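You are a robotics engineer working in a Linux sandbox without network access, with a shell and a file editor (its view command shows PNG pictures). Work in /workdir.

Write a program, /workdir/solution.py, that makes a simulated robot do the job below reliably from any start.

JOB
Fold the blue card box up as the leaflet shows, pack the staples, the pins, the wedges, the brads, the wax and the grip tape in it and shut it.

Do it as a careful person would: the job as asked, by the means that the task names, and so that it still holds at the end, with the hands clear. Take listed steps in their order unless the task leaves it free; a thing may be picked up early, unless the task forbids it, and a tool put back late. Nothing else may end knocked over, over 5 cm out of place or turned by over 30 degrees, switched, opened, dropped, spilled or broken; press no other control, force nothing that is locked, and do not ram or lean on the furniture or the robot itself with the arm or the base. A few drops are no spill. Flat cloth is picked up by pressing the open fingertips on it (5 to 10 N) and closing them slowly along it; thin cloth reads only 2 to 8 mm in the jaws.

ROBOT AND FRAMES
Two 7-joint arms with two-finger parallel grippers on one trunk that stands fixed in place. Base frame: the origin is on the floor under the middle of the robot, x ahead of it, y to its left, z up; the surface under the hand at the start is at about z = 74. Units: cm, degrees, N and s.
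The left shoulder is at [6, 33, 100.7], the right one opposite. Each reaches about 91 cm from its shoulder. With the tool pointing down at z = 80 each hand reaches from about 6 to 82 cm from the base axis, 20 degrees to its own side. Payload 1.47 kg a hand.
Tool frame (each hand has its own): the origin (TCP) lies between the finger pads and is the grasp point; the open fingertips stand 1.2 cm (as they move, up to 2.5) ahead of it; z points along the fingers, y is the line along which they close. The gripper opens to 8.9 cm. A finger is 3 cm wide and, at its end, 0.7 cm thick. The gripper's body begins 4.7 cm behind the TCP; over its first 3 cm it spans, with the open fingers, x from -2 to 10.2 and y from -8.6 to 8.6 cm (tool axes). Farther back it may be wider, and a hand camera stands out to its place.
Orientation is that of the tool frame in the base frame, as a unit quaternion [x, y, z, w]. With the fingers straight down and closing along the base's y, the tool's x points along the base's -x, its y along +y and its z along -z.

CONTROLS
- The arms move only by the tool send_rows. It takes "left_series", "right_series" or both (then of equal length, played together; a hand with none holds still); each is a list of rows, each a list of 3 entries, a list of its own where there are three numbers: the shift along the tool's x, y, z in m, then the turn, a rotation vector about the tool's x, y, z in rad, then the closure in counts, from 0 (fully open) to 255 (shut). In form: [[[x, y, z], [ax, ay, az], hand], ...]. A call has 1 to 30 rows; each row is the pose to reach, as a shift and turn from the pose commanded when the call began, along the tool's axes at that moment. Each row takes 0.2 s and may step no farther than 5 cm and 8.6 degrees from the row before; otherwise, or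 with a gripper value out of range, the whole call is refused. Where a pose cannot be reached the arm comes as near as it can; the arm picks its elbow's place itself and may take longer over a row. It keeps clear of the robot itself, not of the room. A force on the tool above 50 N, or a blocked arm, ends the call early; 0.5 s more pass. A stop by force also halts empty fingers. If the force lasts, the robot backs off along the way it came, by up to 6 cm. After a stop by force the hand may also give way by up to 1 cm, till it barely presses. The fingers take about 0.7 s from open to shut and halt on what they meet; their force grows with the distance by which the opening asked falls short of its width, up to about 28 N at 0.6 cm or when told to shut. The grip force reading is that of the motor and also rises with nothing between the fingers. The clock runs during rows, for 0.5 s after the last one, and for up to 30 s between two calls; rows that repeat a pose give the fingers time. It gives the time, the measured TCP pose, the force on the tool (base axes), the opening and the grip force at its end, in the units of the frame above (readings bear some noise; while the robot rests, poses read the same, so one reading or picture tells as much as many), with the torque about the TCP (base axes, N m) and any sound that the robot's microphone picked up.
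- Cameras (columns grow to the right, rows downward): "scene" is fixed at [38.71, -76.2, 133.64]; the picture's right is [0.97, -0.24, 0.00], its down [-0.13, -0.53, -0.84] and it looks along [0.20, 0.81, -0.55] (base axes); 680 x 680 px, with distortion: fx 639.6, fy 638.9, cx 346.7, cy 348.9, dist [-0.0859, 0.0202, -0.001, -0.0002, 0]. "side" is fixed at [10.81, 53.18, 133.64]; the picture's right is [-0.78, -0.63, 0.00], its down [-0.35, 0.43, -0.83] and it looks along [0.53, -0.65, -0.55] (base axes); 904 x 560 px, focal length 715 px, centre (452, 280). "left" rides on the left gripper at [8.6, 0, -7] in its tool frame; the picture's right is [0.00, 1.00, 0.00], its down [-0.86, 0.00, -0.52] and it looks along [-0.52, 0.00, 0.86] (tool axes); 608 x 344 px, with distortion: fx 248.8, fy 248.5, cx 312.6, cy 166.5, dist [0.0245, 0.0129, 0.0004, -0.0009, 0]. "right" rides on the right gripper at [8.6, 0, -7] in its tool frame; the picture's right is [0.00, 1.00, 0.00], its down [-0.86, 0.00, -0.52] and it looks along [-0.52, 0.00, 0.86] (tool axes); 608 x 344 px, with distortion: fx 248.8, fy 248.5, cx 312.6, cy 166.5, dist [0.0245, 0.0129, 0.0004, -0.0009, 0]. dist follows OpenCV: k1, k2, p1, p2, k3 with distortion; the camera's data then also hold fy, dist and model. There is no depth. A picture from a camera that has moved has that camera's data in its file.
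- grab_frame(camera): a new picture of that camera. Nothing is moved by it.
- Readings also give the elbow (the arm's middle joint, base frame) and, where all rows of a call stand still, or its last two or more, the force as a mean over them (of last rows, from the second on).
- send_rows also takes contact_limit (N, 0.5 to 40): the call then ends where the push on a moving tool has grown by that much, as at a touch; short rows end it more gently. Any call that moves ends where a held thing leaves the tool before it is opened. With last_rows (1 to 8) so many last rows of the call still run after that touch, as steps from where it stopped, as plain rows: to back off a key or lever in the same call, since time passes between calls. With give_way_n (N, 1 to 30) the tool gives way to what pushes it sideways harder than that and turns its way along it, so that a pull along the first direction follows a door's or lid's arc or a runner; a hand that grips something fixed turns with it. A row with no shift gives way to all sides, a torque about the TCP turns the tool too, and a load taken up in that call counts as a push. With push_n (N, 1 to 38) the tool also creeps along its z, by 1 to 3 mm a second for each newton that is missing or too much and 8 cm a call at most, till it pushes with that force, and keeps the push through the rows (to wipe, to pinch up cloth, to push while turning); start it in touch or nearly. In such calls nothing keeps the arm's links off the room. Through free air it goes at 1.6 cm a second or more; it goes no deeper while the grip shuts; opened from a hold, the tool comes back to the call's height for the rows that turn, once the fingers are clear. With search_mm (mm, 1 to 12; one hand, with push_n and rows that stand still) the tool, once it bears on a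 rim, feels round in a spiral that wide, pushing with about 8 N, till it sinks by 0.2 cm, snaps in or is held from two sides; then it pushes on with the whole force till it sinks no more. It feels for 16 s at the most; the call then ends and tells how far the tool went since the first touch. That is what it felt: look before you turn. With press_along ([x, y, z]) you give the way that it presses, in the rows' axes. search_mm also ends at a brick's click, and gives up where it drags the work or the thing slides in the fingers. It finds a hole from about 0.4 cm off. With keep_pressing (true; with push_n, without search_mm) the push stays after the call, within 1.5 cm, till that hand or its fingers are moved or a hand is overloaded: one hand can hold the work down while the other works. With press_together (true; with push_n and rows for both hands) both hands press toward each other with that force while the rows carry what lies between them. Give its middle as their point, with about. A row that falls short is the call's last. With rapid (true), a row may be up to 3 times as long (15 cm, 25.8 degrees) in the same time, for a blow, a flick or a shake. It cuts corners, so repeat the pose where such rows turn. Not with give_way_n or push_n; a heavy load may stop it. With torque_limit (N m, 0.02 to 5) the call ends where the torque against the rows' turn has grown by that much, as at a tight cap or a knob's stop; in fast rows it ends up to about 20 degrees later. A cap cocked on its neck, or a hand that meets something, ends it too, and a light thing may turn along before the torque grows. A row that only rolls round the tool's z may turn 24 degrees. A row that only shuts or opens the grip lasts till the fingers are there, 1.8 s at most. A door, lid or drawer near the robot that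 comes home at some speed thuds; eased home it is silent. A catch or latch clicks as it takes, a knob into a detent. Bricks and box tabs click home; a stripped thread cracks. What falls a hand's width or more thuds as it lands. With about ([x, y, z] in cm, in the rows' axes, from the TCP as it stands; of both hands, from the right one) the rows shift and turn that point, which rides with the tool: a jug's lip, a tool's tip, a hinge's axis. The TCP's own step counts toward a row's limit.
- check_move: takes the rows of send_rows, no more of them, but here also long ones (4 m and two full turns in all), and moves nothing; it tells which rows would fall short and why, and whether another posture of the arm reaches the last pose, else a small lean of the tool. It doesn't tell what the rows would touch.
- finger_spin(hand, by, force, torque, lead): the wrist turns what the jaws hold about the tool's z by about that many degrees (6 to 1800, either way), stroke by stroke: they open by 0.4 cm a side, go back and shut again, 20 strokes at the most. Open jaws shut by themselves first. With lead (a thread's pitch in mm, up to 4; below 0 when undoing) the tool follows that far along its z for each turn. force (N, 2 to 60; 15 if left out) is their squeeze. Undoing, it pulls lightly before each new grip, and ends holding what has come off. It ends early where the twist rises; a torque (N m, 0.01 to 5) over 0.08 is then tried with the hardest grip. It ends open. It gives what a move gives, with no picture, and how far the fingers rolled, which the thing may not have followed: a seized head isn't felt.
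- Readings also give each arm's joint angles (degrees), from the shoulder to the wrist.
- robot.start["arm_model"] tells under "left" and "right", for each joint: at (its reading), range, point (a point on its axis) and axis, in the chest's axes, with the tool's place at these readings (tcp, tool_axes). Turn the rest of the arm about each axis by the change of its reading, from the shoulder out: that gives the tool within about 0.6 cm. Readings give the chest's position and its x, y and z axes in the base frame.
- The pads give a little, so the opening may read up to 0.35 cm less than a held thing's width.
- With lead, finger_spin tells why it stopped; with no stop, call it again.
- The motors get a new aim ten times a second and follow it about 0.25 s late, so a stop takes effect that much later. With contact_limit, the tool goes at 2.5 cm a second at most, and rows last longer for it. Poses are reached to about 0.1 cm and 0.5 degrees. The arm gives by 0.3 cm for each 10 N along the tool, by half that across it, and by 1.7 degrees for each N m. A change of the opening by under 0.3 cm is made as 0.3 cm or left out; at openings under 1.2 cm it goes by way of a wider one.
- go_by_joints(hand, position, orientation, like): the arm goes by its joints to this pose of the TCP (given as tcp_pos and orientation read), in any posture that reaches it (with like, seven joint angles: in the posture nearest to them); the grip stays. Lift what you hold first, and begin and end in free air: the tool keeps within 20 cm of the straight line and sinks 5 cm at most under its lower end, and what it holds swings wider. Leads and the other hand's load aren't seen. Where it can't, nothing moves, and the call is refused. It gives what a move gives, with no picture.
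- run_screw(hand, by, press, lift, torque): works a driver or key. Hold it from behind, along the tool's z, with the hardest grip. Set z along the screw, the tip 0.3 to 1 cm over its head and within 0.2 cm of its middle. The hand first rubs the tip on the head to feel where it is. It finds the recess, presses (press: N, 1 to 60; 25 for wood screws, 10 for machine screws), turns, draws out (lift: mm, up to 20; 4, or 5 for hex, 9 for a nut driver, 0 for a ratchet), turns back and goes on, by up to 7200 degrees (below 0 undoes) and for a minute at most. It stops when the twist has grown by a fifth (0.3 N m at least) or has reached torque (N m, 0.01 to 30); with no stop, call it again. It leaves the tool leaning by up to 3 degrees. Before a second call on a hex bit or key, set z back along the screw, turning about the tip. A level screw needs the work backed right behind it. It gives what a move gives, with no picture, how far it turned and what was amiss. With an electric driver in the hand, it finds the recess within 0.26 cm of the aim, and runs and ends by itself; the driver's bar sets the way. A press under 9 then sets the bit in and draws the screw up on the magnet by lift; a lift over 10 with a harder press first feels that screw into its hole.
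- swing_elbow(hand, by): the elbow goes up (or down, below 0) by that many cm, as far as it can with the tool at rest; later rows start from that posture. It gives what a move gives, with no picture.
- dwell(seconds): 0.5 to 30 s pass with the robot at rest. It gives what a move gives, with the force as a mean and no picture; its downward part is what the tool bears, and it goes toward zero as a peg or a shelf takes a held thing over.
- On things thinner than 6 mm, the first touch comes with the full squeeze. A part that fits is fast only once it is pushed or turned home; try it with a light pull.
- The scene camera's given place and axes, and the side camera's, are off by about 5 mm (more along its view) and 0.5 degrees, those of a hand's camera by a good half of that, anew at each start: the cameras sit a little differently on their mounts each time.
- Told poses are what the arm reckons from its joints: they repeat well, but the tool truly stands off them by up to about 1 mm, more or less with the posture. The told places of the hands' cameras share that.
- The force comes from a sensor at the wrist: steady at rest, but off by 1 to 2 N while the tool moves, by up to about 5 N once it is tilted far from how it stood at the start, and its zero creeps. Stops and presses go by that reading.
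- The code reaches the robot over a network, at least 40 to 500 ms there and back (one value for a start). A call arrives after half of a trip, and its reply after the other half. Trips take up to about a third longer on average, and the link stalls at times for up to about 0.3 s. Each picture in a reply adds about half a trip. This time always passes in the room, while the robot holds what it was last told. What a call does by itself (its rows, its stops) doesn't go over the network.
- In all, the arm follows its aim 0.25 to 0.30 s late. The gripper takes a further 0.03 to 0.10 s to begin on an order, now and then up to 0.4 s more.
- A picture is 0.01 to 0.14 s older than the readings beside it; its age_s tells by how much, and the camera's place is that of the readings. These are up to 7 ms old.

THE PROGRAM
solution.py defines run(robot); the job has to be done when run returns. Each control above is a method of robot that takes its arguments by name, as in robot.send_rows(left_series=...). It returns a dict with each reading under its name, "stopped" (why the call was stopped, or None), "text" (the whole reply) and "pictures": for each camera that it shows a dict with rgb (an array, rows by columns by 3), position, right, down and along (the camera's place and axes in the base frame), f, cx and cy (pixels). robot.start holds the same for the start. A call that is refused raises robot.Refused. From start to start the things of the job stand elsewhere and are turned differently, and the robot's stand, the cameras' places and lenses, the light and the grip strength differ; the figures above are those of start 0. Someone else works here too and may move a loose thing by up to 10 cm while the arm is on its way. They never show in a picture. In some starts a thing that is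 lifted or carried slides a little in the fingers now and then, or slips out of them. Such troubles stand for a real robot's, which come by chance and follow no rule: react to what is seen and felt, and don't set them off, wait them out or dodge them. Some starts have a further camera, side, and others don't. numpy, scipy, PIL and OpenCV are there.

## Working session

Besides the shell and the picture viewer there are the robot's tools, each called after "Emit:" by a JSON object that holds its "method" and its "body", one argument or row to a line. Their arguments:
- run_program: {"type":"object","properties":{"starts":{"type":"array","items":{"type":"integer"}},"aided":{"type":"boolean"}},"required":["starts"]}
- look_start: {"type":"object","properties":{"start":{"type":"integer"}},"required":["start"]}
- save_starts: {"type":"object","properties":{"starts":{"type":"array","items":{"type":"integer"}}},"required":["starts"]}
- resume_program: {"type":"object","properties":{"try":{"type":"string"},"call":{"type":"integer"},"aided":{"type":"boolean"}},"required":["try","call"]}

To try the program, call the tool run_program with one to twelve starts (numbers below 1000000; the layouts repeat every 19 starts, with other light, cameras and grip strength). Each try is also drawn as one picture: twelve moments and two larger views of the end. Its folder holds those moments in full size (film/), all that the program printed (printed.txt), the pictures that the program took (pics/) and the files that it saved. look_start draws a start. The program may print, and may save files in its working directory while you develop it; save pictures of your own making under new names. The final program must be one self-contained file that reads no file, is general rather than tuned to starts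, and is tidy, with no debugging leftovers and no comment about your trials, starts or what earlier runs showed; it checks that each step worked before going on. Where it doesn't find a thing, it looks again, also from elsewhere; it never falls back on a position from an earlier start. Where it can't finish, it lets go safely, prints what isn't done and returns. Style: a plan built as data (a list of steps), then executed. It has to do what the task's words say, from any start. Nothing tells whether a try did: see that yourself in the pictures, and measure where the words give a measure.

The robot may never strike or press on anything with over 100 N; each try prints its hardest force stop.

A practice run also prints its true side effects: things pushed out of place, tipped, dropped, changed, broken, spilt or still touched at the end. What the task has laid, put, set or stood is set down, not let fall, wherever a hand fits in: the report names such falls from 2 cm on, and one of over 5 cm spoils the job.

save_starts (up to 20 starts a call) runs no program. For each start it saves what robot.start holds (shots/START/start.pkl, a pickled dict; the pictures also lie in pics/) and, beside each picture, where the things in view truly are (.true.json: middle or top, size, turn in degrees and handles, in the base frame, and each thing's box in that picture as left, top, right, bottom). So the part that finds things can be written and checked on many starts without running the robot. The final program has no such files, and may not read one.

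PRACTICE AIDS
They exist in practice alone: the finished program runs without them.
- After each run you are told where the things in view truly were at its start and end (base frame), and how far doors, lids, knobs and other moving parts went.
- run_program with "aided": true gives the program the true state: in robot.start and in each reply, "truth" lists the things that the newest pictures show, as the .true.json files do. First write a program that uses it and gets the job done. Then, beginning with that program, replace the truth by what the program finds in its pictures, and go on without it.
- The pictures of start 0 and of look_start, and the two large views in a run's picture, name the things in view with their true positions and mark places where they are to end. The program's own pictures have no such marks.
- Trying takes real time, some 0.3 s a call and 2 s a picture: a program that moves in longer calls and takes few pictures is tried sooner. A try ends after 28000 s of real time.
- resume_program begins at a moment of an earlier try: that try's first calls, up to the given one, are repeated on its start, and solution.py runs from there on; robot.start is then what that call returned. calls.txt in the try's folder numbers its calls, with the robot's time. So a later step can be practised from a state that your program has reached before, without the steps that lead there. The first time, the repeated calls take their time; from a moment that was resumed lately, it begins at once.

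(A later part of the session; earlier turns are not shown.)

Emit:
{"method": "run_program", "body": {
  "starts": [93,94,95,96,97,98,99,100,101,102,103,110],
  "aided": true
}}

```text
start 93: the program ran to its end; ended at 1096 s after 579 calls; force stops 1, the hardest at 52 N; side effects: none; picture: runs/080_start93/film.png
truly, at the start (base frame, cm): blue card box middle [43.6, 0.2, 74.1], turned -88.0 degrees; staples middle [39.2, 21.7, 74.9], turned -104.0 degrees; blue card box inside top [43.8, 0.2, 74.3], turned -88.0 degrees; pins middle [71.4, -16.7, 74.9], turned -67.0 degrees; wedges middle [31.6, 24.2, 74.9], turned -45.0 degrees; brads middle [56.2, -18.9, 74.9], turned 31.0 degrees; wax middle [47.7, -22.4, 74.9], turned -1.0 degrees; grip tape middle [46.8, 25.9, 74.9], turned -151.0 degrees; blue card box right side middle [44.0, -10.9, 74.1], turned to 0.0 degrees (shut 90.0, open 0.0); blue card box right back ear middle [53.2, -10.6, 74.1], turned to 0.0 degrees (shut 90.0, open 0.0); blue card box right front ear middle [34.5, -11.2, 74.1], turned to -0.0 degrees (shut 90.0, open 0.0); blue card box back wall middle [52.9, 0.5, 74.1], turned to -0.0 degrees (shut 90.0, open 0.0); blue card box front wall middle [34.3, -0.1, 74.1], turned to -0.0 degrees (shut 90.0, open 0.0); blue card box wall top middle [31.6, -0.2, 74.1], turned to -0.0 degrees (shut 90.0, open 0.0); blue card box right lid wing middle [62.3, -9.2, 74.1], turned to 0.0 degrees (shut 90.0, open 0.0); blue card box left side middle [43.3, 11.2, 74.1], turned to 0.0 degrees (shut 90.0, open 0.0)
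truly, at the end (base frame, cm): blue card box middle [45.2, 1.0, 74.1], turned -88.0 degrees; staples middle [48.1, 6.4, 75.2], turned 2.0 degrees; blue card box inside top [45.4, 1.0, 74.3], turned -88.0 degrees; pins middle [48.6, -4.2, 75.2], turned 3.0 degrees; wedges middle [42.9, 6.1, 75.2], turned 2.0 degrees; brads middle [43.3, -4.5, 75.2], turned 3.0 degrees; wax middle [48.3, 1.1, 75.2], turned -16.0 degrees; grip tape middle [42.7, 0.8, 75.2], turned -134.0 degrees; blue card box left lid wing middle [45.3, 9.3, 77.1], turned to 88.7 degrees (shut 90.0, open 0.0); blue card box right lid wing middle [45.9, -7.2, 77.1], turned to 88.3 degrees (shut 90.0, open 0.0); blue card box left side middle [44.9, 9.7, 76.6], turned to 89.2 degrees (shut 90.0, open 0.0); blue card box right side middle [45.6, -7.7, 76.6], turned to 89.2 degrees (shut 90.0, open 0.0); blue card box left back ear middle [51.6, 7.2, 76.6], turned to 89.5 degrees (shut 90.0, open 0.0); blue card box right back ear middle [52.0, -4.7, 76.6], turned to 89.5 degrees (shut 90.0, open 0.0); blue card box lid middle [45.9, 1.0, 78.9], turned to 92.4 degrees (shut 90.0, open 0.0); blue card box left front ear middle [38.4, 6.5, 76.6], turned to 89.6 degrees (shut 90.0, open 0.0)
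truly, parts that move: blue card box right side turns from 90 (shut) to 0 (open) degrees: 0 at the start, 0 to 137.8 on the way, 89.2 at the end; blue card box right back ear turns from 90 (shut) to 0 (open) degrees: 0 at the start, -6.7 to 159.6 on the way, 89.5 at the end; blue card box right front ear turns from 90 (shut) to 0 (open) degrees: -0 at the start, -6.8 to 152.6 on the way, 89.6 at the end; blue card box back wall turns from 90 (shut) to 0 (open) degrees: -0 at the start, -0.5 to 90.5 on the way, 89.9 at the end; blue card box front wall turns from 90 (shut) to 0 (open) degrees: -0 at the start, -0.2 to 92.5 on the way, 89.5 at the end; blue card box wall top turns from 90 (shut) to 0 (open) degrees: -0 at the start, -0 to 85.5 on the way, 85.5 at the end; blue card box right lid wing turns from 90 (shut) to 0 (open) degrees: 0 at the start, 0 to 161.4 on the way, 88.3 at the end; blue card box left side turns from 90 (shut) to 0 (open) degrees: 0 at the start, 0 to 137.9 on the way, 89.2 at the end
   at call 181, step from 167, v6: fold_inner_wall:984>move:1588>move:199>play:1626>play:234
Trouble in "fold the inner wall in": stopped in row 6 (left hand): the force on the tool passed its limit at 52 N (the readings are from after the stop); the commanded pose is now the measured one
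The box is folded, packed and shut.
end: bw=90 lid=92 tuck=86 wt=86
calls 579 sim 1096 real 1128

start 94: the program ran to its end; ended at 1140 s after 579 calls; force stops 1, the hardest at 51 N; side effects: none; picture: runs/080_start94/film.png
truly, at the start (base frame, cm): blue card box middle [35.9, 5.8, 74.1], turned -81.0 degrees; staples middle [65.2, 27.6, 74.9], turned -96.0 degrees; blue card box inside top [36.1, 5.9, 74.3], turned -81.0 degrees; pins middle [24.7, -12.1, 74.9], turned 166.0 degrees; wedges middle [45.4, 32.0, 74.9], turned 92.0 degrees; brads middle [38.1, -12.4, 74.9], turned 160.0 degrees; wax middle [51.5, -9.4, 74.9], turned -179.0 degrees; grip tape middle [25.8, 34.4, 74.9], turned 151.0 degrees; blue card box right back ear middle [46.8, -3.5, 74.1], turned to 0.0 degrees (shut 90.0, open 0.0); blue card box right side middle [37.7, -5.1, 74.1], turned to 0.0 degrees (shut 90.0, open 0.0); blue card box right lid wing middle [55.7, -1.0, 74.1], turned to 0.0 degrees (shut 90.0, open 0.0); stop collar middle [45.5, -28.0, 74.6], turned -90.0 degrees; leather grip middle [37.5, -28.0, 74.9], turned -90.0 degrees; blue card box right front ear middle [28.3, -6.6, 74.1], turned to -0.0 degrees (shut 90.0, open 0.0); cap nut middle [54.0, -27.5, 75.0], turned -90.0 degrees; blue card box back wall middle [45.1, 7.4, 74.1], turned to -0.0 degrees (shut 90.0, open 0.0)
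truly, at the end (base frame, cm): blue card box middle [36.7, 6.0, 74.1], turned -81.0 degrees; staples middle [39.2, 11.9, 75.2], turned -170.0 degrees; blue card box inside top [36.9, 6.1, 74.3], turned -81.0 degrees; pins middle [40.5, 1.1, 75.2], turned -170.0 degrees; wedges middle [33.7, 10.9, 75.2], turned -170.0 degrees; brads middle [35.2, 0.3, 75.2], turned -171.0 degrees; wax middle [40.1, 6.5, 75.2], turned 166.0 degrees; grip tape middle [34.3, 5.6, 75.2], turned 76.0 degrees; blue card box left lid wing middle [35.8, 14.1, 77.0], turned to 91.1 degrees (shut 90.0, open 0.0); blue card box right lid wing middle [38.5, -2.0, 77.0], turned to 91.1 degrees (shut 90.0, open 0.0); blue card box left side middle [35.3, 14.6, 76.6], turned to 89.3 degrees (shut 90.0, open 0.0); blue card box right side middle [38.2, -2.5, 76.6], turned to 89.3 degrees (shut 90.0, open 0.0); blue card box left back ear middle [42.3, 13.0, 76.6], turned to 89.4 degrees (shut 90.0, open 0.0); blue card box right back ear middle [44.2, 1.2, 76.6], turned to 89.4 degrees (shut 90.0, open 0.0); blue card box lid middle [37.4, 6.1, 78.9], turned to 92.7 degrees (shut 90.0, open 0.0); blue card box left front ear middle [29.3, 10.6, 76.6], turned to 89.6 degrees (shut 90.0, open 0.0)
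truly, parts that move: blue card box right back ear turns from 90 (shut) to 0 (open) degrees: 0 at the start, -6 to 158.8 on the way, 89.4 at the end; blue card box right side turns from 90 (shut) to 0 (open) degrees: 0 at the start, 0 to 137.4 on the way, 89.3 at the end; blue card box right lid wing turns from 90 (shut) to 0 (open) degrees: 0 at the start, 0 to 163.1 on the way, 91.1 at the end; blue card box right front ear turns from 90 (shut) to 0 (open) degrees: -0 at the start, -6 to 152.6 on the way, 89.6 at the end; blue card box back wall turns from 90 (shut) to 0 (open) degrees: -0 at the start, -0 to 90.5 on the way, 89.8 at the end; blue card box left back ear turns from 90 (shut) to 0 (open) degrees: 0 at the start, -8.4 to 159.6 on the way, 89.4 at the end; blue card box left side turns from 90 (shut) to 0 (open) degrees: 0 at the start, 0 to 138.6 on the way, 89.3 at the end; blue card box left lid wing turns from 90 (shut) to 0 (open) degrees: 0 at the start, 0 to 162.6 on the way, 91.1 at the end
   at call 178, step from 166, v6: fold_inner_wall:984>move:1588>move:199>play:1626>play:234
Trouble in "fold the inner wall in": stopped in row 11 (right hand): the force on the tool passed its limit at 51 N (the readings are from after the stop); the commanded pose is now the measured one
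The box is folded, packed and shut.
end: bw=90 lid=93 tuck=86 wt=86
calls 579 sim 1139 real 1176

start 95: the program ran to its end; ended at 1543 s after 757 calls; force stops 1, the hardest at 50 N; side effects: none; picture: runs/080_start95/film.png
truly, at the start (base frame, cm): blue card box middle [51.8, -9.8, 74.1], turned -82.0 degrees; staples middle [46.5, 16.9, 74.9], turned 155.0 degrees; blue card box inside top [52.0, -9.8, 74.3], turned -82.0 degrees; pins middle [55.9, -28.4, 74.9], turned 24.0 degrees; wedges middle [54.8, 11.3, 74.9], turned -66.0 degrees; brads middle [67.8, -27.7, 74.9], turned -109.0 degrees; wax middle [36.3, 7.8, 74.9], turned -33.0 degrees; grip tape middle [68.8, 13.6, 74.9], turned -176.0 degrees; blue card box right side middle [53.4, -20.7, 74.1], turned to 0.0 degrees (shut 90.0, open 0.0); leather grip middle [47.5, -43.0, 74.9], turned -90.0 degrees; stop collar middle [55.5, -43.0, 74.6], turned -90.0 degrees; blue card box right front ear middle [44.0, -22.1, 74.1], turned to -0.0 degrees (shut 90.0, open 0.0); cap nut middle [64.0, -42.5, 75.0], turned -90.0 degrees; blue card box right back ear middle [62.6, -19.4, 74.1], turned to 0.0 degrees (shut 90.0, open 0.0); brass ferrule middle [48.5, -49.5, 74.4], turned -90.0 degrees; blue card box left side middle [50.2, 1.2, 74.1], turned to 0.0 degrees (shut 90.0, open 0.0)
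truly, at the end (base frame, cm): blue card box middle [54.0, -14.5, 74.1], turned -81.0 degrees; staples middle [56.1, -8.6, 75.2], turned -172.0 degrees; blue card box inside top [54.1, -14.5, 74.3], turned -81.0 degrees; pins middle [57.9, -19.4, 75.2], turned 9.0 degrees; wedges middle [50.8, -9.7, 75.2], turned 9.0 degrees; brads middle [52.4, -20.2, 75.2], turned 9.0 degrees; wax middle [57.0, -14.0, 75.2], turned 52.0 degrees; grip tape middle [51.5, -15.0, 75.2], turned -64.0 degrees; blue card box right lid wing middle [55.7, -22.6, 77.0], turned to 89.5 degrees (shut 90.0, open 0.0); blue card box left lid wing middle [53.1, -6.4, 77.0], turned to 89.7 degrees (shut 90.0, open 0.0); blue card box right side middle [55.3, -23.1, 76.6], turned to 89.4 degrees (shut 90.0, open 0.0); blue card box left side middle [52.6, -6.0, 76.6], turned to 89.4 degrees (shut 90.0, open 0.0); blue card box right back ear middle [61.4, -19.4, 76.6], turned to 89.4 degrees (shut 90.0, open 0.0); blue card box left back ear middle [59.5, -7.6, 76.6], turned to 89.4 degrees (shut 90.0, open 0.0); blue card box lid middle [54.7, -14.4, 78.8], turned to 93.5 degrees (shut 90.0, open 0.0); blue card box right front ear middle [48.4, -21.2, 76.6], turned to 89.6 degrees (shut 90.0, open 0.0)
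truly, parts that move: blue card box right side turns from 90 (shut) to 0 (open) degrees: 0 at the start, 0 to 137.9 on the way, 89.4 at the end; blue card box right front ear turns from 90 (shut) to 0 (open) degrees: -0 at the start, -6.9 to 154.3 on the way, 89.6 at the end; blue card box right back ear turns from 90 (shut) to 0 (open) degrees: 0 at the start, -6.9 to 159.2 on the way, 89.4 at the end; blue card box left side turns from 90 (shut) to 0 (open) degrees: 0 at the start, 0 to 138.3 on the way, 89.4 at the end; blue card box wall top turns from 90 (shut) to 0 (open) degrees: -0 at the start, -0 to 85.4 on the way, 83.1 at the end; blue card box front wall turns from 90 (shut) to 0 (open) degrees: -0 at the start, -0.2 to 91.7 on the way, 89.4 at the end; blue card box inner wall turns from 90 (shut) to 0 (open) degrees: 0 at the start, 0 to 121.9 on the way, 96 at the end; blue card box left front ear turns from 90 (shut) to 0 (open) degrees: -0 at the start, -7.9 to 153.2 on the way, 89.6 at the end
.9, -7.2, 95.7, -5.0, 52.3, -110.7] [1.8, 26.8, 20.3, 109.6, -12.7, 45.5, 19.9]
Trouble in letting go: left hand out of reach, approached as far as the arm can
   reach[697] left hand out of reach, approached as far as the arm can row 2 (row 2: the arm would meet the other arm; short by 1.2 cm and 0.0 degrees) [64.0, 28.9, -7.6, 95.7, -4.8, 52.3, -110.9] [1.7, 26.8, 20.2, 109.6, -12.2, 45.3, 19.6]
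   at call 697, step from 618, v31: shut_lid:1406>travel:202>move:1588>move:199>play:1626>play:234
Trouble in "shut the lid": left hand out of reach, approached as far as the arm can
   reach[698] left hand out of reach, approached as far as the arm can row 1 (row 1: the arm would meet the other arm; short by 1.4 cm and 0.0 degrees) [64.0, 29.0, -7.6, 95.6, -4.8, 52.3, -110.9] [1.7, 26.7, 20.2, 109.6, -12.2, 45.3, 19.6]
Trouble in letting go: left hand out of reach, approached as far as the arm can
   reach[723] left hand out of reach, approached as far as the arm can row 2 (row 2: the arm would meet the other arm; short by 1.3 cm and 0.0 degrees) [65.0, 29.3, -8.8, 95.4, -3.9, 52.3, -111.6] [1.8, 26.9, 20.1, 109.3, -12.3, 45.7, 19.6]
   at call 723, step from 618, v32: shut_lid:1406>travel:202>move:1588>move:199>play:1626>play:234
Trouble in "shut the lid": left hand out of reach, approached as far as the arm can
   reach[724] left hand out of reach, approached as far as the arm can row 1 (row 1: the arm would meet the other arm; short by 1.4 cm and 0.0 degrees) [64.9, 29.3, -8.8, 95.4, -3.9, 52.3, -111.6] [1.8, 26.9, 20.1, 109.2, -12.3, 45.7, 19.6]
Trouble in letting go: left hand out of reach, approached as far as the arm can
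   reach[749] left hand out of reach, approached as far as the arm can row 2 (row 2: the arm would meet the other arm; short by 1.3 cm and 0.0 degrees) [64.7, 29.6, -8.7, 94.8, -3.7, 52.9, -111.9] [1.9, 26.9, 20.0, 109.3, -12.5, 45.6, 19.9]
   at call 749, step from 618, v33: shut_lid:1406>travel:202>move:1588>move:199>play:1626>play:234
Trouble in "shut the lid": left hand out of reach, approached as far as the arm can
   reach[750] left hand out of reach, approached as far as the arm can row 1 (row 1: the arm would meet the other arm; short by 1.4 cm and 0.0 degrees) [64.7, 29.6, -8.6, 94.8, -3.7, 52.9, -111.9] [1.9, 26.9, 20.0, 109.3, -12.5, 45.6, 19.9]
Trouble in letting go: left hand out of reach, approached as far as the arm can
Not done: shut the lid; press the tabs home
end: bw=87 lid=94 tuck=86 wt=83
calls 757 sim 1542 real 1471

start 96: the program ran to its end; ended at 1127 s after 555 calls; force stops 0; side effects: none; picture: runs/080_start96/film.png
truly, at the start (base frame, cm): blue card box middle [48.7, 5.0, 74.1], turned -89.0 degrees; staples middle [45.4, 25.3, 74.9], turned -122.0 degrees; blue card box inside top [48.8, 5.0, 74.3], turned -89.0 degrees; pins middle [68.5, -21.7, 74.9], turned 140.0 degrees; wedges middle [74.2, 19.6, 74.9], turned 95.0 degrees; brads middle [50.9, -25.0, 74.9], turned 127.0 degrees; wax middle [43.9, -14.9, 74.9], turned 178.0 degrees; grip tape middle [60.3, 26.3, 74.9], turned -119.0 degrees; blue card box right side middle [48.9, -6.1, 74.1], turned to 0.0 degrees (shut 90.0, open 0.0); blue card box right front ear middle [39.4, -6.2, 74.1], turned to -0.0 degrees (shut 90.0, open 0.0); blue card box left front ear middle [39.0, 15.9, 74.1], turned to -0.0 degrees (shut 90.0, open 0.0); blue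 card box left side middle [48.5, 16.0, 74.1], turned to 0.0 degrees (shut 90.0, open 0.0); blue card box right back ear middle [58.1, -5.9, 74.1], turned to 0.0 degrees (shut 90.0, open 0.0); blue card box front wall middle [39.3, 4.8, 74.1], turned to -0.0 degrees (shut 90.0, open 0.0); blue card box wall top middle [36.6, 4.8, 74.1], turned to -0.0 degrees (shut 90.0, open 0.0); blue card box left back ear middle [57.7, 16.2, 74.1], turned to 0.0 degrees (shut 90.0, open 0.0)
truly, at the end (base frame, cm): blue card box middle [49.4, 4.8, 74.1], turned -90.0 degrees; staples middle [52.4, 9.9, 75.2], turned -180.0 degrees; blue card box inside top [49.5, 4.8, 74.3], turned -90.0 degrees; pins middle [52.1, -0.2, 75.2], turned 0.0 degrees; wedges middle [46.8, 9.9, 75.2], turned 0.0 degrees; brads middle [46.7, -0.3, 75.2], turned 179.0 degrees; wax middle [52.5, 5.0, 75.2], turned 146.0 degrees; grip tape middle [46.9, 4.8, 75.2], turned -60.0 degrees; blue card box left lid wing middle [49.7, 13.0, 77.1], turned to 90.3 degrees (shut 90.0, open 0.0); blue card box right lid wing middle [49.8, -3.4, 77.1], turned to 88.3 degrees (shut 90.0, open 0.0); blue card box left side middle [49.3, 13.5, 76.6], turned to 89.3 degrees (shut 90.0, open 0.0); blue card box right side middle [49.4, -3.9, 76.6], turned to 89.3 degrees (shut 90.0, open 0.0); blue card box left back ear middle [55.9, 10.8, 76.6], turned to 89.4 degrees (shut 90.0, open 0.0); blue card box right back ear middle [56.0, -1.1, 76.6], turned to 89.4 degrees (shut 90.0, open 0.0); blue card box lid middle [50.0, 4.8, 78.9], turned to 92.7 degrees (shut 90.0, open 0.0); blue card box left front ear middle [42.8, 10.6, 76.6], turned to 89.6 degrees (shut 90.0, open 0.0)
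truly, parts that move: blue card box right side turns from 90 (shut) to 0 (open) degrees: 0 at the start, 0 to 139.2 on the way, 89.3 at the end; blue card box right front ear turns from 90 (shut) to 0 (open) degrees: -0 at the start, -9.7 to 152.4 on the way, 89.6 at the end; blue card box left front ear turns from 90 (shut) to 0 (open) degrees: -0 at the start, -9 to 152.5 on the way, 89.6 at the end; blue card box left side turns from 90 (shut) to 0 (open) degrees: 0 at the start, 0 to 138.8 on the way, 89.3 at the end; blue card box right back ear turns from 90 (shut) to 0 (open) degrees: 0 at the start, -9.7 to 157.5 on the way, 89.4 at the end; blue card box front wall turns from 90 (shut) to 0 (open) degrees: -0 at the start, -0.2 to 91.9 on the way, 89.5 at the end; blue card box wall top turns from 90 (shut) to 0 (open) degrees: -0 at the start, -0 to 86.3 on the way, 85.7 at the end; blue card box left back ear turns from 90 (shut) to 0 (open) degrees: 0 at the start, -8.9 to 158.7 on the way, 89.4 at the end
The box is folded, packed and shut.
end: bw=89 lid=93 tuck=86 wt=86
calls 555 sim 1126 real 1102

start 97: the program ran to its end; ended at 1065 s after 561 calls; force stops 0; side effects: none; picture: runs/080_start97/film.png
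truly, at the start (base frame, cm): blue card box middle [50.2, -0.8, 74.1], turned -93.0 degrees; staples middle [44.8, 24.6, 74.9], turned 92.0 degrees; blue card box inside top [50.4, -0.8, 74.3], turned -93.0 degrees; pins middle [38.3, -17.4, 74.9], turned -57.0 degrees; wedges middle [44.6, 17.6, 74.9], turned 45.0 degrees; brads middle [40.4, -29.4, 74.9], turned 175.0 degrees; wax middle [73.2, -19.2, 74.9], turned -85.0 degrees; grip tape middle [62.3, 20.5, 74.9], turned -63.0 degrees; blue card box right front ear middle [40.1, -11.3, 74.1], turned to -0.0 degrees (shut 90.0, open 0.0); blue card box right side middle [49.6, -11.9, 74.1], turned to 0.0 degrees (shut 90.0, open 0.0); blue card box left front ear middle [41.3, 10.7, 74.1], turned to -0.0 degrees (shut 90.0, open 0.0); leather grip middle [47.5, -33.0, 74.9], turned -90.0 degrees; blue card box right back ear middle [58.8, -12.4, 74.1], turned to 0.0 degrees (shut 90.0, open 0.0); blue card box front wall middle [40.9, -0.3, 74.1], turned to -0.0 degrees (shut 90.0, open 0.0); blue card box wall top middle [38.1, -0.2, 74.1], turned to -0.0 degrees (shut 90.0, open 0.0); blue card box inner wall middle [35.4, 0.0, 74.1], turned to 0.0 degrees (shut 90.0, open 0.0)
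truly, at the end (base frame, cm): blue card box middle [51.5, -0.9, 74.1], turned -92.0 degrees; staples middle [54.7, 4.3, 75.2], turned 179.0 degrees; blue card box inside top [51.7, -0.9, 74.3], turned -92.0 degrees; pins middle [54.4, -6.3, 75.2], turned -2.0 degrees; wedges middle [49.7, 4.6, 75.2], turned -2.0 degrees; brads middle [49.2, -6.3, 75.2], turned 178.0 degrees; wax middle [55.1, -1.0, 75.2], turned 126.0 degrees; grip tape middle [49.1, -0.8, 75.2], turned -3.0 degrees; blue card box right lid wing middle [51.6, -9.2, 77.1], turned to 89.1 degrees (shut 90.0, open 0.0); blue card box left lid wing middle [52.2, 7.3, 77.1], turned to 87.7 degrees (shut 90.0, open 0.0); blue card box right side middle [51.2, -9.6, 76.6], turned to 89.3 degrees (shut 90.0, open 0.0); blue card box left side middle [51.8, 7.8, 76.6], turned to 89.3 degrees (shut 90.0, open 0.0); blue card box right back ear middle [57.9, -7.1, 76.6], turned to 89.4 degrees (shut 90.0, open 0.0); blue card box left back ear middle [58.3, 4.8, 76.6], turned to 89.4 degrees (shut 90.0, open 0.0); blue card box lid middle [52.2, -0.9, 78.9], turned to 93.2 degrees (shut 90.0, open 0.0); blue card box right front ear middle [44.7, -6.5, 76.6], turned to 89.6 degrees (shut 90.0, open 0.0)
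truly, parts that move: blue card box right front ear turns from 90 (shut) to 0 (open) degrees: -0 at the start, -9.3 to 152.8 on the way, 89.6 at the end; blue card box right side turns from 90 (shut) to 0 (open) degrees: 0 at the start, 0 to 138.8 on the way, 89.3 at the end; blue card box left front ear turns from 90 (shut) to 0 (open) degrees: -0 at the start, -5.9 to 153.1 on the way, 90.1 at the end; blue card box right back ear turns from 90 (shut) to 0 (open) degrees: 0 at the start, -9.3 to 158.5 on the way, 89.4 at the end; blue card box front wall turns from 90 (shut) to 0 (open) degrees: -0 at the start, -0.1 to 92.2 on the way, 89.5 at the end; blue card box wall top turns from 90 (shut) to 0 (open) degrees: -0 at the start, -0 to 84 on the way, 83.8 at the end; blue card box inner wall turns from 90 (shut) to 0 (open) degrees: 0 at the start, 0 to 127.5 on the way, 96.6 at the end; blue card box left side turns from 90 (shut) to 0 (open) degrees: 0 at the start, 0 to 137.4 on the way, 89.3 at the end
The box is folded, packed and shut.
end: bw=90 lid=93 tuck=85 wt=84
calls 561 sim 1064 real 1079

start 98: the program ran to its end; ended at 1354 s after 581 calls; force stops 0; side effects: none; picture: runs/080_start98/film.png
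truly, at the start (base frame, cm): blue card box middle [45.9, -11.1, 74.1], turned -123.0 degrees; staples middle [31.6, 6.2, 74.9], turned -73.0 degrees; blue card box inside top [46.1, -11.2, 74.3], turned -123.0 degrees; pins middle [35.4, -32.6, 74.9], turned 94.0 degrees; wedges middle [54.2, 9.2, 74.9], turned 93.0 degrees; brads middle [62.6, -38.6, 74.9], turned -114.0 degrees; wax middle [32.0, -40.6, 74.9], turned -112.0 degrees; grip tape middle [47.3, 12.3, 74.9], turned -91.0 degrees; leather grip middle [42.5, -48.0, 74.9], turned -90.0 degrees; stop collar middle [50.5, -48.0, 74.6], turned -90.0 degrees; brass ferrule middle [43.5, -54.5, 74.4], turned -90.0 degrees; cap nut middle [59.0, -47.5, 75.0], turned -90.0 degrees; blue card box right back ear middle [47.8, -25.4, 74.1], turned to 0.0 degrees (shut 90.0, open 0.0); blue card box right lid wing middle [56.0, -29.4, 74.1], turned to 0.0 degrees (shut 90.0, open 0.0); rubber buffer middle [58.5, -54.5, 74.5], turned -90.0 degrees; blue card box left front ear middle [43.9, 3.4, 74.1], turned to -0.0 degrees (shut 90.0, open 0.0)
truly, at the end (base frame, cm): blue card box middle [47.2, -11.2, 74.1], turned -123.0 degrees; staples middle [52.8, -8.3, 75.2], turned -33.0 degrees; blue card box inside top [47.3, -11.3, 74.3], turned -123.0 degrees; pins middle [46.7, -17.1, 75.2], turned 147.0 degrees; wedges middle [48.2, -5.5, 75.2], turned 146.0 degrees; brads middle [42.3, -14.3, 75.2], turned 148.0 degrees; wax middle [49.8, -12.8, 75.2], turned -127.0 degrees; grip tape middle [45.3, -9.9, 75.2], turned -90.0 degrees; blue card box left lid wing middle [52.0, -4.5, 77.1], turned to 90.6 degrees (shut 90.0, open 0.0); blue card box right lid wing middle [43.1, -18.3, 77.1], turned to 91.4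 degrees (shut 90.0, open 0.0); blue card box left side middle [51.9, -3.9, 76.6], turned to 89.2 degrees (shut 90.0, open 0.0); blue card box right side middle [42.5, -18.5, 76.6], turned to 89.2 degrees (shut 90.0, open 0.0); blue card box left back ear middle [56.0, -9.7, 76.6], turned to 89.4 degrees (shut 90.0, open 0.0); blue card box right back ear middle [49.5, -19.8, 76.6], turned to 89.4 degrees (shut 90.0, open 0.0); blue card box lid middle [47.8, -11.5, 78.9], turned to 92.7 degrees (shut 90.0, open 0.0); blue card box left front ear middle [44.8, -2.8, 76.6], turned to 89.6 degrees (shut 90.0, open 0.0)
truly, parts that move: blue card box right back ear turns from 90 (shut) to 0 (open) degrees: 0 at the start, -9.1 to 159.4 on the way, 89.4 at the end; blue card box right lid wing turns from 90 (shut) to 0 (open) degrees: 0 at the start, 0 to 161 on the way, 91.4 at the end; blue card box left front ear turns from 90 (shut) to 0 (open) degrees: -0 at the start, -8 to 154.5 on the way, 89.6 at the end; blue card box right side turns from 90 (shut) to 0 (open) degrees: 0 at the start, 0 to 138.9 on the way, 89.2 at the end; blue card box right front ear turns from 90 (shut) to 0 (open) degrees: -0 at the start, -9.1 to 154.3 on the way, 89.6 at the end; blue card box back wall turns from 90 (shut) to 0 (open) degrees: -0 at the start, -0.6 to 90.5 on the way, 89.6 at the end; blue card box front wall turns from 90 (shut) to 0 (open) degrees: -0 at the start, -0.2 to 92.3 on the way, 89.5 at the end; blue card box lid turns from 90 (shut) to 0 (open) degrees: -0 at the start, -0.1 to 92.7 on the way, 92.7 at the end
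   pins moved in calls 403..404 by [ 4.9 -5.7  0. ]
The box is folded, packed and shut.
end: bw=90 lid=93 tuck=86 wt=86
calls 581 sim 1352 real 1329

start 99: the program ran to its end; ended at 1094 s after 565 calls; force stops 0; side effects: none; picture: runs/080_start99/film.png
truly, at the start (base frame, cm): blue card box middle [41.7, 2.9, 74.1], turned -74.0 degrees; staples middle [35.1, 25.6, 74.9], turned 101.0 degrees; blue card box inside top [41.9, 2.9, 74.3], turned -74.0 degrees; pins middle [52.0, -25.7, 74.9], turned 119.0 degrees; wedges middle [46.5, 24.6, 74.9], turned -19.0 degrees; brads middle [38.2, -18.6, 74.9], turned -156.0 degrees; wax middle [47.5, -18.3, 74.9], turned -165.0 degrees; grip tape middle [57.3, 25.2, 74.9], turned -128.0 degrees; blue card box left back ear middle [47.6, 16.0, 74.1], turned to 0.0 degrees (shut 90.0, open 0.0); blue card box left lid wing middle [56.7, 17.5, 74.1], turned to 0.0 degrees (shut 90.0, open 0.0); blue card box left side middle [38.7, 13.5, 74.1], turned to 0.0 degrees (shut 90.0, open 0.0); blue card box right side middle [44.7, -7.8, 74.1], turned to 0.0 degrees (shut 90.0, open 0.0); blue card box right front ear middle [35.6, -10.3, 74.1], turned to -0.0 degrees (shut 90.0, open 0.0); blue card box right back ear middle [53.6, -5.2, 74.1], turned to 0.0 degrees (shut 90.0, open 0.0); blue card box back wall middle [50.7, 5.4, 74.1], turned to -0.0 degrees (shut 90.0, open 0.0); blue card box left front ear middle [29.6, 10.9, 74.1], turned to -0.0 degrees (shut 90.0, open 0.0)
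truly, at the end (base frame, cm): blue card box middle [42.3, 3.3, 74.1], turned -75.0 degrees; staples middle [43.9, 9.4, 75.2], turned -166.0 degrees; blue card box inside top [42.5, 3.3, 74.3], turned -75.0 degrees; pins middle [46.5, -1.1, 75.2], turned -166.0 degrees; wedges middle [38.4, 8.1, 75.2], turned 14.0 degrees; brads middle [41.2, -2.4, 75.2], turned -166.0 degrees; wax middle [45.5, 4.3, 75.2], turned -165.0 degrees; grip tape middle [39.8, 2.8, 75.2], turned -98.0 degrees; blue card box left lid wing middle [40.6, 11.3, 77.0], turned to 89.7 degrees (shut 90.0, open 0.0); blue card box right lid wing middle [44.8, -4.5, 77.0], turned to 91.4 degrees (shut 90.0, open 0.0); blue card box left side middle [40.1, 11.7, 76.6], turned to 89.3 degrees (shut 90.0, open 0.0); blue card box right side middle [44.6, -5.1, 76.6], turned to 89.3 degrees (shut 90.0, open 0.0); blue card box right back ear middle [50.2, -0.8, 76.6], turned to 89.5 degrees (shut 90.0, open 0.0); blue card box left back ear middle [47.1, 10.8, 76.6], turned to 89.5 degrees (shut 90.0, open 0.0); blue card box lid middle [42.9, 3.5, 78.8], turned to 92.8 degrees (shut 90.0, open 0.0); blue card box left front ear middle [34.5, 7.2, 76.6], turned to 89.6 degrees (shut 90.0, open 0.0)
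truly, parts that move: blue card box left back ear turns from 90 (shut) to 0 (open) degrees: 0 at the start, -6.5 to 160.5 on the way, 89.5 at the end; blue card box left lid wing turns from 90 (shut) to 0 (open) degrees: 0 at the start, 0 to 163.4 on the way, 89.7 at the end; blue card box left side turns from 90 (shut) to 0 (open) degrees: 0 at the start, 0 to 137.7 on the way, 89.3 at the end; blue card box right side turns from 90 (shut) to 0 (open) degrees: 0 at the start, 0 to 139 on the way, 89.3 at the end; blue card box right front ear turns from 90 (shut) to 0 (open) degrees: -0 at the start, -9.4 to 152.7 on the way, 89.6 at the end; blue card box right back ear turns from 90 (shut) to 0 (open) degrees: 0 at the start, -9.4 to 158.8 on the way, 89.5 at the end; blue card box back wall turns from 90 (shut) to 0 (open) degrees: -0 at the start, -0.4 to 90.5 on the way, 89.3 at the end; blue card box left front ear turns from 90 (shut) to 0 (open) degrees: -0 at the start, -6.5 to 154.4 on the way, 89.6 at the end
The box is folded, packed and shut.
end: bw=89 lid=93 tuck=86 wt=85
calls 565 sim 1093 real 1125

start 100: the program ran to its end; ended at 1129 s after 567 calls; force stops 0; side effects: none; picture: runs/080_start100/film.png
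truly, at the start (base frame, cm): blue card box middle [47.3, -11.2, 74.1], turned -78.0 degrees; staples middle [62.1, 14.7, 74.9], turned 72.0 degrees; blue card box inside top [47.5, -11.1, 74.3], turned -78.0 degrees; pins middle [44.1, -28.5, 74.9], turned 21.0 degrees; wedges middle [39.4, 14.3, 74.9], turned 79.0 degrees; brads middle [62.8, -35.1, 74.9], turned -73.0 degrees; wax middle [65.6, -25.6, 74.9], turned -53.0 degrees; grip tape middle [31.9, 6.7, 74.9], turned -55.0 degrees; blue card box right front ear middle [40.3, -23.9, 74.1], turned to -0.0 degrees (shut 90.0, open 0.0); blue card box inner wall middle [32.9, -14.2, 74.1], turned to 0.0 degrees (shut 90.0, open 0.0); blue card box wall top middle [35.5, -13.6, 74.1], turned to -0.0 degrees (shut 90.0, open 0.0); blue card box left side middle [45.1, -0.3, 74.1], turned to 0.0 degrees (shut 90.0, open 0.0); blue card box front wall middle [38.2, -13.1, 74.1], turned to -0.0 degrees (shut 90.0, open 0.0); blue card box left back ear middle [54.2, 1.5, 74.1], turned to 0.0 degrees (shut 90.0, open 0.0); blue card box left front ear middle [35.8, -2.3, 74.1], turned to -0.0 degrees (shut 90.0, open 0.0); blue card box right side middle [49.6, -22.0, 74.1], turned to 0.0 degrees (shut 90.0, open 0.0)
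truly, at the end (base frame, cm): blue card box middle [48.0, -11.3, 74.1], turned -81.0 degrees; staples middle [50.3, -5.4, 75.2], turned 8.0 degrees; blue card box inside top [48.2, -11.3, 74.3], turned -81.0 degrees; pins middle [51.9, -15.9, 75.2], turned 9.0 degrees; wedges middle [45.1, -6.2, 75.2], turned -172.0 degrees; brads middle [46.6, -16.9, 75.2], turned 8.0 degrees; wax middle [51.2, -10.6, 75.2], turned 53.0 degrees; grip tape middle [45.3, -11.6, 75.2], turned 5.0 degrees; blue card box right lid wing middle [49.6, -19.4, 77.1], turned to 89.8 degrees (shut 90.0, open 0.0); blue card box left lid wing middle [47.2, -3.1, 77.1], turned to 87.9 degrees (shut 90.0, open 0.0); blue card box right side middle [49.3, -19.9, 76.6], turned to 89.3 degrees (shut 90.0, open 0.0); blue card box left side middle [46.7, -2.8, 76.6], turned to 89.3 degrees (shut 90.0, open 0.0); blue card box right back ear middle [55.4, -16.2, 76.6], turned to 89.4 degrees (shut 90.0, open 0.0); blue card box left back ear middle [53.6, -4.4, 76.6], turned to 89.4 degrees (shut 90.0, open 0.0); blue card box lid middle [48.7, -11.2, 78.9], turned to 93.0 degrees (shut 90.0, open 0.0); blue card box right front ear middle [42.3, -18.0, 76.6], turned to 89.6 degrees (shut 90.0, open 0.0)
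truly, parts that move: blue card box right front ear turns from 90 (shut) to 0 (open) degrees: -0 at the start, -8.5 to 152.9 on the way, 89.6 at the end; blue card box inner wall turns from 90 (shut) to 0 (open) degrees: 0 at the start, 0 to 123.9 on the way, 94.7 at the end; blue card box wall top turns from 90 (shut) to 0 (open) degrees: -0 at the start, -0 to 88.8 on the way, 85.8 at the end; blue card box left side turns from 90 (shut) to 0 (open) degrees: 0 at the start, 0 to 138.7 on the way, 89.3 at the end; blue card box front wall turns from 90 (shut) to 0 (open) degrees: -0 at the start, -0.2 to 92.1 on the way, 89.5 at the end; blue card box left back ear turns from 90 (shut) to 0 (open) degrees: 0 at the start, -8.6 to 160 on the way, 89.4 at the end; blue card box left front ear turns from 90 (shut) to 0 (open) degrees: -0 at the start, -8.6 to 153.1 on the way, 90 at the end; blue card box right side turns from 90 (shut) to 0 (open) degrees: 0 at the start, 0 to 138.6 on the way, 89.3 at the end
   staples moved in calls 362..363 by [ 1.4 -5.   0. ]
The box is folded, packed and shut.
end: bw=90 lid=93 tuck=85 wt=86
calls 567 sim 1128 real 1133

start 101: the program ran to its end; ended at 1218 s after 604 calls; force stops 1, the hardest at 53 N; side effects: none; picture: runs/080_start101/film.png
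truly, at the start (base frame, cm): blue card box middle [42.4, -0.8, 74.1], turned -70.0 degrees; staples middle [42.2, 22.5, 74.9], turned 44.0 degrees; blue card box inside top [42.6, -0.8, 74.3], turned -70.0 degrees; pins middle [44.0, -20.5, 74.9], turned -71.0 degrees; wedges middle [32.8, 20.6, 74.9], turned -101.0 degrees; brads middle [63.9, -19.0, 74.9], turned 161.0 degrees; wax middle [37.8, -27.2, 74.9], turned -179.0 degrees; grip tape middle [49.1, 26.2, 74.9], turned -9.0 degrees; blue card box left back ear middle [47.3, 12.7, 74.1], turned to 0.0 degrees (shut 90.0, open 0.0); blue card box left side middle [38.6, 9.5, 74.1], turned to 0.0 degrees (shut 90.0, open 0.0); blue card box left lid wing middle [56.2, 14.9, 74.1], turned to 0.0 degrees (shut 90.0, open 0.0); blue card box right side middle [46.3, -11.2, 74.1], turned to 0.0 degrees (shut 90.0, open 0.0); blue card box right front ear middle [37.4, -14.5, 74.1], turned to -0.0 degrees (shut 90.0, open 0.0); blue card box back wall middle [51.2, 2.4, 74.1], turned to -0.0 degrees (shut 90.0, open 0.0); blue card box left front ear middle [29.7, 6.2, 74.1], turned to -0.0 degrees (shut 90.0, open 0.0); blue card box right back ear middle [55.0, -8.0, 74.1], turned to 0.0 degrees (shut 90.0, open 0.0)
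truly, at the end (base frame, cm): blue card box middle [43.8, -0.7, 74.1], turned -70.0 degrees; staples middle [44.9, 5.4, 75.2], turned 19.0 degrees; blue card box inside top [43.9, -0.7, 74.3], turned -70.0 degrees; pins middle [48.4, -4.7, 75.2], turned 19.0 degrees; wedges middle [39.5, 3.4, 75.2], turned 19.0 degrees; wax middle [46.8, 0.4, 75.2], turned -165.0 degrees; grip tape middle [41.2, -1.6, 75.2], turned 21.0 degrees; blue card box right lid wing middle [46.9, -8.3, 77.2], turned to 90.1 degrees (shut 90.0, open 0.0); blue card box left lid wing middle [41.3, 7.2, 77.2], turned to 88.4 degrees (shut 90.0, open 0.0); blue card box right side middle [46.7, -8.9, 76.6], turned to 89.2 degrees (shut 90.0, open 0.0); blue card box left side middle [40.8, 7.5, 76.6], turned to 89.2 degrees (shut 90.0, open 0.0); blue card box right back ear middle [52.0, -4.1, 76.6], turned to 89.4 degrees (shut 90.0, open 0.0); blue card box left back ear middle [47.9, 7.1, 76.6], turned to 89.4 degrees (shut 90.0, open 0.0); blue card box lid middle [44.4, -0.5, 78.9], turned to 91.8 degrees (shut 90.0, open 0.0); blue card box right front ear middle [39.5, -8.4, 76.6], turned to 89.6 degrees (shut 90.0, open 0.0); blue card box left front ear middle [35.6, 2.5, 76.6], turned to 89.6 degrees (shut 90.0, open 0.0)
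truly, parts that move: blue card box left back ear turns from 90 (shut) to 0 (open) degrees: 0 at the start, -8.3 to 160.3 on the way, 89.4 at the end; blue card box left side turns from 90 (shut) to 0 (open) degrees: 0 at the start, 0 to 138.5 on the way, 89.2 at the end; blue card box left lid wing turns from 90 (shut) to 0 (open) degrees: 0 at the start, 0 to 161.3 on the way, 88.4 at the end; blue card box right side turns from 90 (shut) to 0 (open) degrees: 0 at the start, 0 to 137.9 on the way, 89.2 at the end; blue card box right front ear turns from 90 (shut) to 0 (open) degrees: -0 at the start, -7 to 152.6 on the way, 89.6 at the end; blue card box back wall turns from 90 (shut) to 0 (open) degrees: -0 at the start, -0.5 to 90.5 on the way, 89.5 at the end; blue card box left front ear turns from 90 (shut) to 0 (open) degrees: -0 at the start, -8.3 to 154.3 on the way, 89.6 at the end; blue card box right back ear turns from 90 (shut) to 0 (open) degrees: 0 at the start, -7 to 158.2 on the way, 89.4 at the end
   at call 184, step from 170, v6: fold_inner_wall:984>move:1588>move:199>play:1626>play:234
Trouble in "fold the inner wall in": stopped in row 6 (left hand): the force on the tool passed its limit at 53 N (the readings are from after the stop); the commanded pose is now the measured one
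   at call 475, step from 464, v20: pack:1360>pick_up:1307>move:1588>move:199>play:1626>play:228>check_load:241
Trouble in "pack the brads": it has slipped out of the fingers
The box is folded, packed and shut.
end: bw=90 lid=92 tuck=87 wt=84
calls 604 sim 1217 real 1221

start 102: the program ran to its end; ended at 1107 s after 571 calls; force stops 0; side effects: none; picture: runs/080_start102/film.png
truly, at the start (base frame, cm): blue card box middle [40.9, -9.5, 74.1], turned -94.0 degrees; staples middle [35.0, 12.5, 74.9], turned 109.0 degrees; blue card box inside top [41.1, -9.5, 74.3], turned -94.0 degrees; pins middle [30.9, -24.8, 74.9], turned 15.0 degrees; wedges middle [60.0, 12.6, 74.9], turned 8.0 degrees; brads middle [52.1, -29.8, 74.9], turned 0.0 degrees; wax middle [39.0, -32.3, 74.9], turned 71.0 degrees; grip tape middle [49.4, 10.6, 74.9], turned 59.0 degrees; blue card box left side middle [41.7, 1.6, 74.1], turned to 0.0 degrees (shut 90.0, open 0.0); blue card box left back ear middle [51.0, 0.9, 74.1], turned to 0.0 degrees (shut 90.0, open 0.0); blue card box left front ear middle [32.3, 2.2, 74.1], turned to -0.0 degrees (shut 90.0, open 0.0); blue card box left lid wing middle [60.0, -0.8, 74.1], turned to 0.0 degrees (shut 90.0, open 0.0); blue card box back wall middle [50.2, -10.1, 74.1], turned to -0.0 degrees (shut 90.0, open 0.0); blue card box front wall middle [31.6, -8.8, 74.1], turned to -0.0 degrees (shut 90.0, open 0.0); blue card box lid middle [59.0, -10.8, 74.1], turned to -0.0 degrees (shut 90.0, open 0.0); blue card box wall top middle [28.9, -8.6, 74.1], turned to -0.0 degrees (shut 90.0, open 0.0)
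truly, at the end (base frame, cm): blue card box middle [41.5, -9.1, 74.1], turned -96.0 degrees; staples middle [45.2, -4.0, 75.2], turned 175.0 degrees; blue card box inside top [41.7, -9.1, 74.3], turned -96.0 degrees; pins middle [43.8, -14.5, 75.2], turned -6.0 degrees; wedges middle [39.9, -3.5, 75.2], turned 174.0 degrees; brads middle [38.9, -14.0, 75.2], turned -6.0 degrees; wax middle [45.1, -9.3, 75.2], turned 75.0 degrees; grip tape middle [39.0, -8.7, 75.2], turned 74.0 degrees; blue card box right lid wing middle [41.1, -17.2, 77.1], turned to 92.2 degrees (shut 90.0, open 0.0); blue card box left lid wing middle [42.7, -0.9, 77.1], turned to 88.1 degrees (shut 90.0, open 0.0); blue card box right side middle [40.6, -17.7, 76.6], turned to 89.3 degrees (shut 90.0, open 0.0); blue card box left side middle [42.3, -0.5, 76.6], turned to 89.3 degrees (shut 90.0, open 0.0); blue card box right back ear middle [47.5, -15.7, 76.6], turned to 89.4 degrees (shut 90.0, open 0.0); blue card box left back ear middle [48.6, -3.8, 76.6], turned to 89.4 degrees (shut 90.0, open 0.0); blue card box lid middle [42.2, -9.2, 78.9], turned to 93.2 degrees (shut 90.0, open 0.0); blue card box right front ear middle [34.4, -14.2, 76.6], turned to 89.6 degrees (shut 90.0, open 0.0)
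truly, parts that move: blue card box left side turns from 90 (shut) to 0 (open) degrees: 0 at the start, 0 to 139 on the way, 89.3 at the end; blue card box left back ear turns from 90 (shut) to 0 (open) degrees: 0 at the start, -9.3 to 159.4 on the way, 89.4 at the end; blue card box left front ear turns from 90 (shut) to 0 (open) degrees: -0 at the start, -9.4 to 154 on the way, 90.1 at the end; blue card box left lid wing turns from 90 (shut) to 0 (open) degrees: 0 at the start, 0 to 160.4 on the way, 88.1 at the end; blue card box back wall turns from 90 (shut) to 0 (open) degrees: -0 at the start, -0.2 to 90.5 on the way, 89.9 at the end; blue card box front wall turns from 90 (shut) to 0 (open) degrees: -0 at the start, -0.1 to 91.6 on the way, 89.5 at the end; blue card box lid turns from 90 (shut) to 0 (open) degrees: -0 at the start, -0.3 to 93.3 on the way, 93.2 at the end; blue card box wall top turns from 90 (shut) to 0 (open) degrees: -0 at the start, -0 to 86.2 on the way, 86.1 at the end
   at call 469, step from 458, v20: pack:1360>pick_up:1307>move:1588>move:199>play:1626>play:228>check_load:241
Trouble in "pack the wax": it has slipped out of the fingers
The box is folded, packed and shut.
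end: bw=90 lid=93 tuck=85 wt=86
calls 571 sim 1106 real 1111

start 103: the program ran to its end; ended at 1126 s after 582 calls; force stops 0; side effects: none; picture: runs/080_start103/film.png
truly, at the start (base frame, cm): blue card box middle [40.8, 3.9, 74.1], turned -104.0 degrees; staples middle [53.5, 20.8, 74.9], turned 169.0 degrees; blue card box inside top [41.0, 3.9, 74.3], turned -104.0 degrees; pins middle [62.3, -15.8, 74.9], turned -177.0 degrees; wedges middle [30.2, 25.8, 74.9], turned 130.0 degrees; brads middle [45.3, -24.7, 74.9], turned 80.0 degrees; wax middle [50.8, -17.3, 74.9], turned -171.0 degrees; grip tape middle [41.9, 20.8, 74.9], turned -170.0 degrees; blue card box left side middle [43.4, 14.7, 74.1], turned to 0.0 degrees (shut 90.0, open 0.0); blue card box left front ear middle [34.2, 16.9, 74.1], turned to -0.0 degrees (shut 90.0, open 0.0); blue card box right back ear middle [47.2, -9.0, 74.1], turned to 0.0 degrees (shut 90.0, open 0.0); blue card box left back ear middle [52.4, 12.4, 74.1], turned to 0.0 degrees (shut 90.0, open 0.0); blue card box right side middle [38.2, -6.8, 74.1], turned to 0.0 degrees (shut 90.0, open 0.0); blue card box right lid wing middle [56.3, -10.2, 74.1], turned to 0.0 degrees (shut 90.0, open 0.0); blue card box front wall middle [31.8, 6.1, 74.1], turned to -0.0 degrees (shut 90.0, open 0.0); blue card box back wall middle [49.9, 1.7, 74.1], turned to -0.0 degrees (shut 90.0, open 0.0)
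truly, at the end (base frame, cm): blue card box middle [41.7, 4.2, 74.1], turned -104.0 degrees; staples middle [46.0, 8.6, 75.2], turned 165.0 degrees; blue card box inside top [41.8, 4.2, 74.3], turned -104.0 degrees; pins middle [43.1, -1.8, 75.2], turned 166.0 degrees; wedges middle [40.7, 10.0, 75.2], turned 165.0 degrees; brads middle [37.8, -0.5, 75.2], turned -14.0 degrees; wax middle [44.9, 3.3, 75.2], turned 159.0 degrees; grip tape middle [39.2, 4.8, 75.2], turned -125.0 degrees; blue card box left lid wing middle [44.1, 12.1, 77.1], turned to 88.5 degrees (shut 90.0, open 0.0); blue card box right lid wing middle [40.1, -3.8, 77.1], turned to 92.4 degrees (shut 90.0, open 0.0); blue card box left side middle [43.8, 12.6, 76.6], turned to 89.2 degrees (shut 90.0, open 0.0); blue card box right side middle [39.5, -4.2, 76.6], turned to 89.2 degrees (shut 90.0, open 0.0); blue card box left back ear middle [49.6, 8.4, 76.6], turned to 89.4 degrees (shut 90.0, open 0.0); blue card box right back ear middle [46.6, -3.2, 76.6], turned to 89.4 degrees (shut 90.0, open 0.0); blue card box lid middle [42.3, 4.0, 78.9], turned to 92.6 degrees (shut 90.0, open 0.0); blue card box left front ear middle [36.7, 11.4, 76.6], turned to 89.6 degrees (shut 90.0, open 0.0)
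truly, parts that move: blue card box left side turns from 90 (shut) to 0 (open) degrees: 0 at the start, 0 to 137.8 on the way, 89.2 at the end; blue card box left front ear turns from 90 (shut) to 0 (open) degrees: -0 at the start, -6.8 to 154.5 on the way, 89.6 at the end; blue card box right back ear turns from 90 (shut) to 0 (open) degrees: 0 at the start, -11.6 to 159.2 on the way, 89.4 at the end; blue card box left back ear turns from 90 (shut) to 0 (open) degrees: 0 at the start, -6.8 to 157.8 on the way, 89.4 at the end; blue card box right side turns from 90 (shut) to 0 (open) degrees: 0 at the start, 0 to 140.1 on the way, 89.2 at the end; blue card box right lid wing turns from 90 (shut) to 0 (open) degrees: 0 at the start, 0 to 163.2 on the way, 92.4 at the end; blue card box front wall turns from 90 (shut) to 0 (open) degrees: -0 at the start, -0.2 to 91.9 on the way, 89.5 at the end; blue card box back wall turns from 90 (shut) to 0 (open) degrees: -0 at the start, -0.2 to 90.5 on the way, 90.1 at the end
   at call 453, step from 442, v19: pack:1360>pick_up:1307>move:1588>move:199>play:1626>play:228>check_load:241
Trouble in "pack the brads": it has slipped out of the fingers
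The box is folded, packed and shut.
end: bw=90 lid=93 tuck=86 wt=86
calls 582 sim 1126 real 1115

start 110: the program ran to its end; ended at 1272 s after 581 calls; force stops 0; side effects: none; picture: runs/080_start110/film.png
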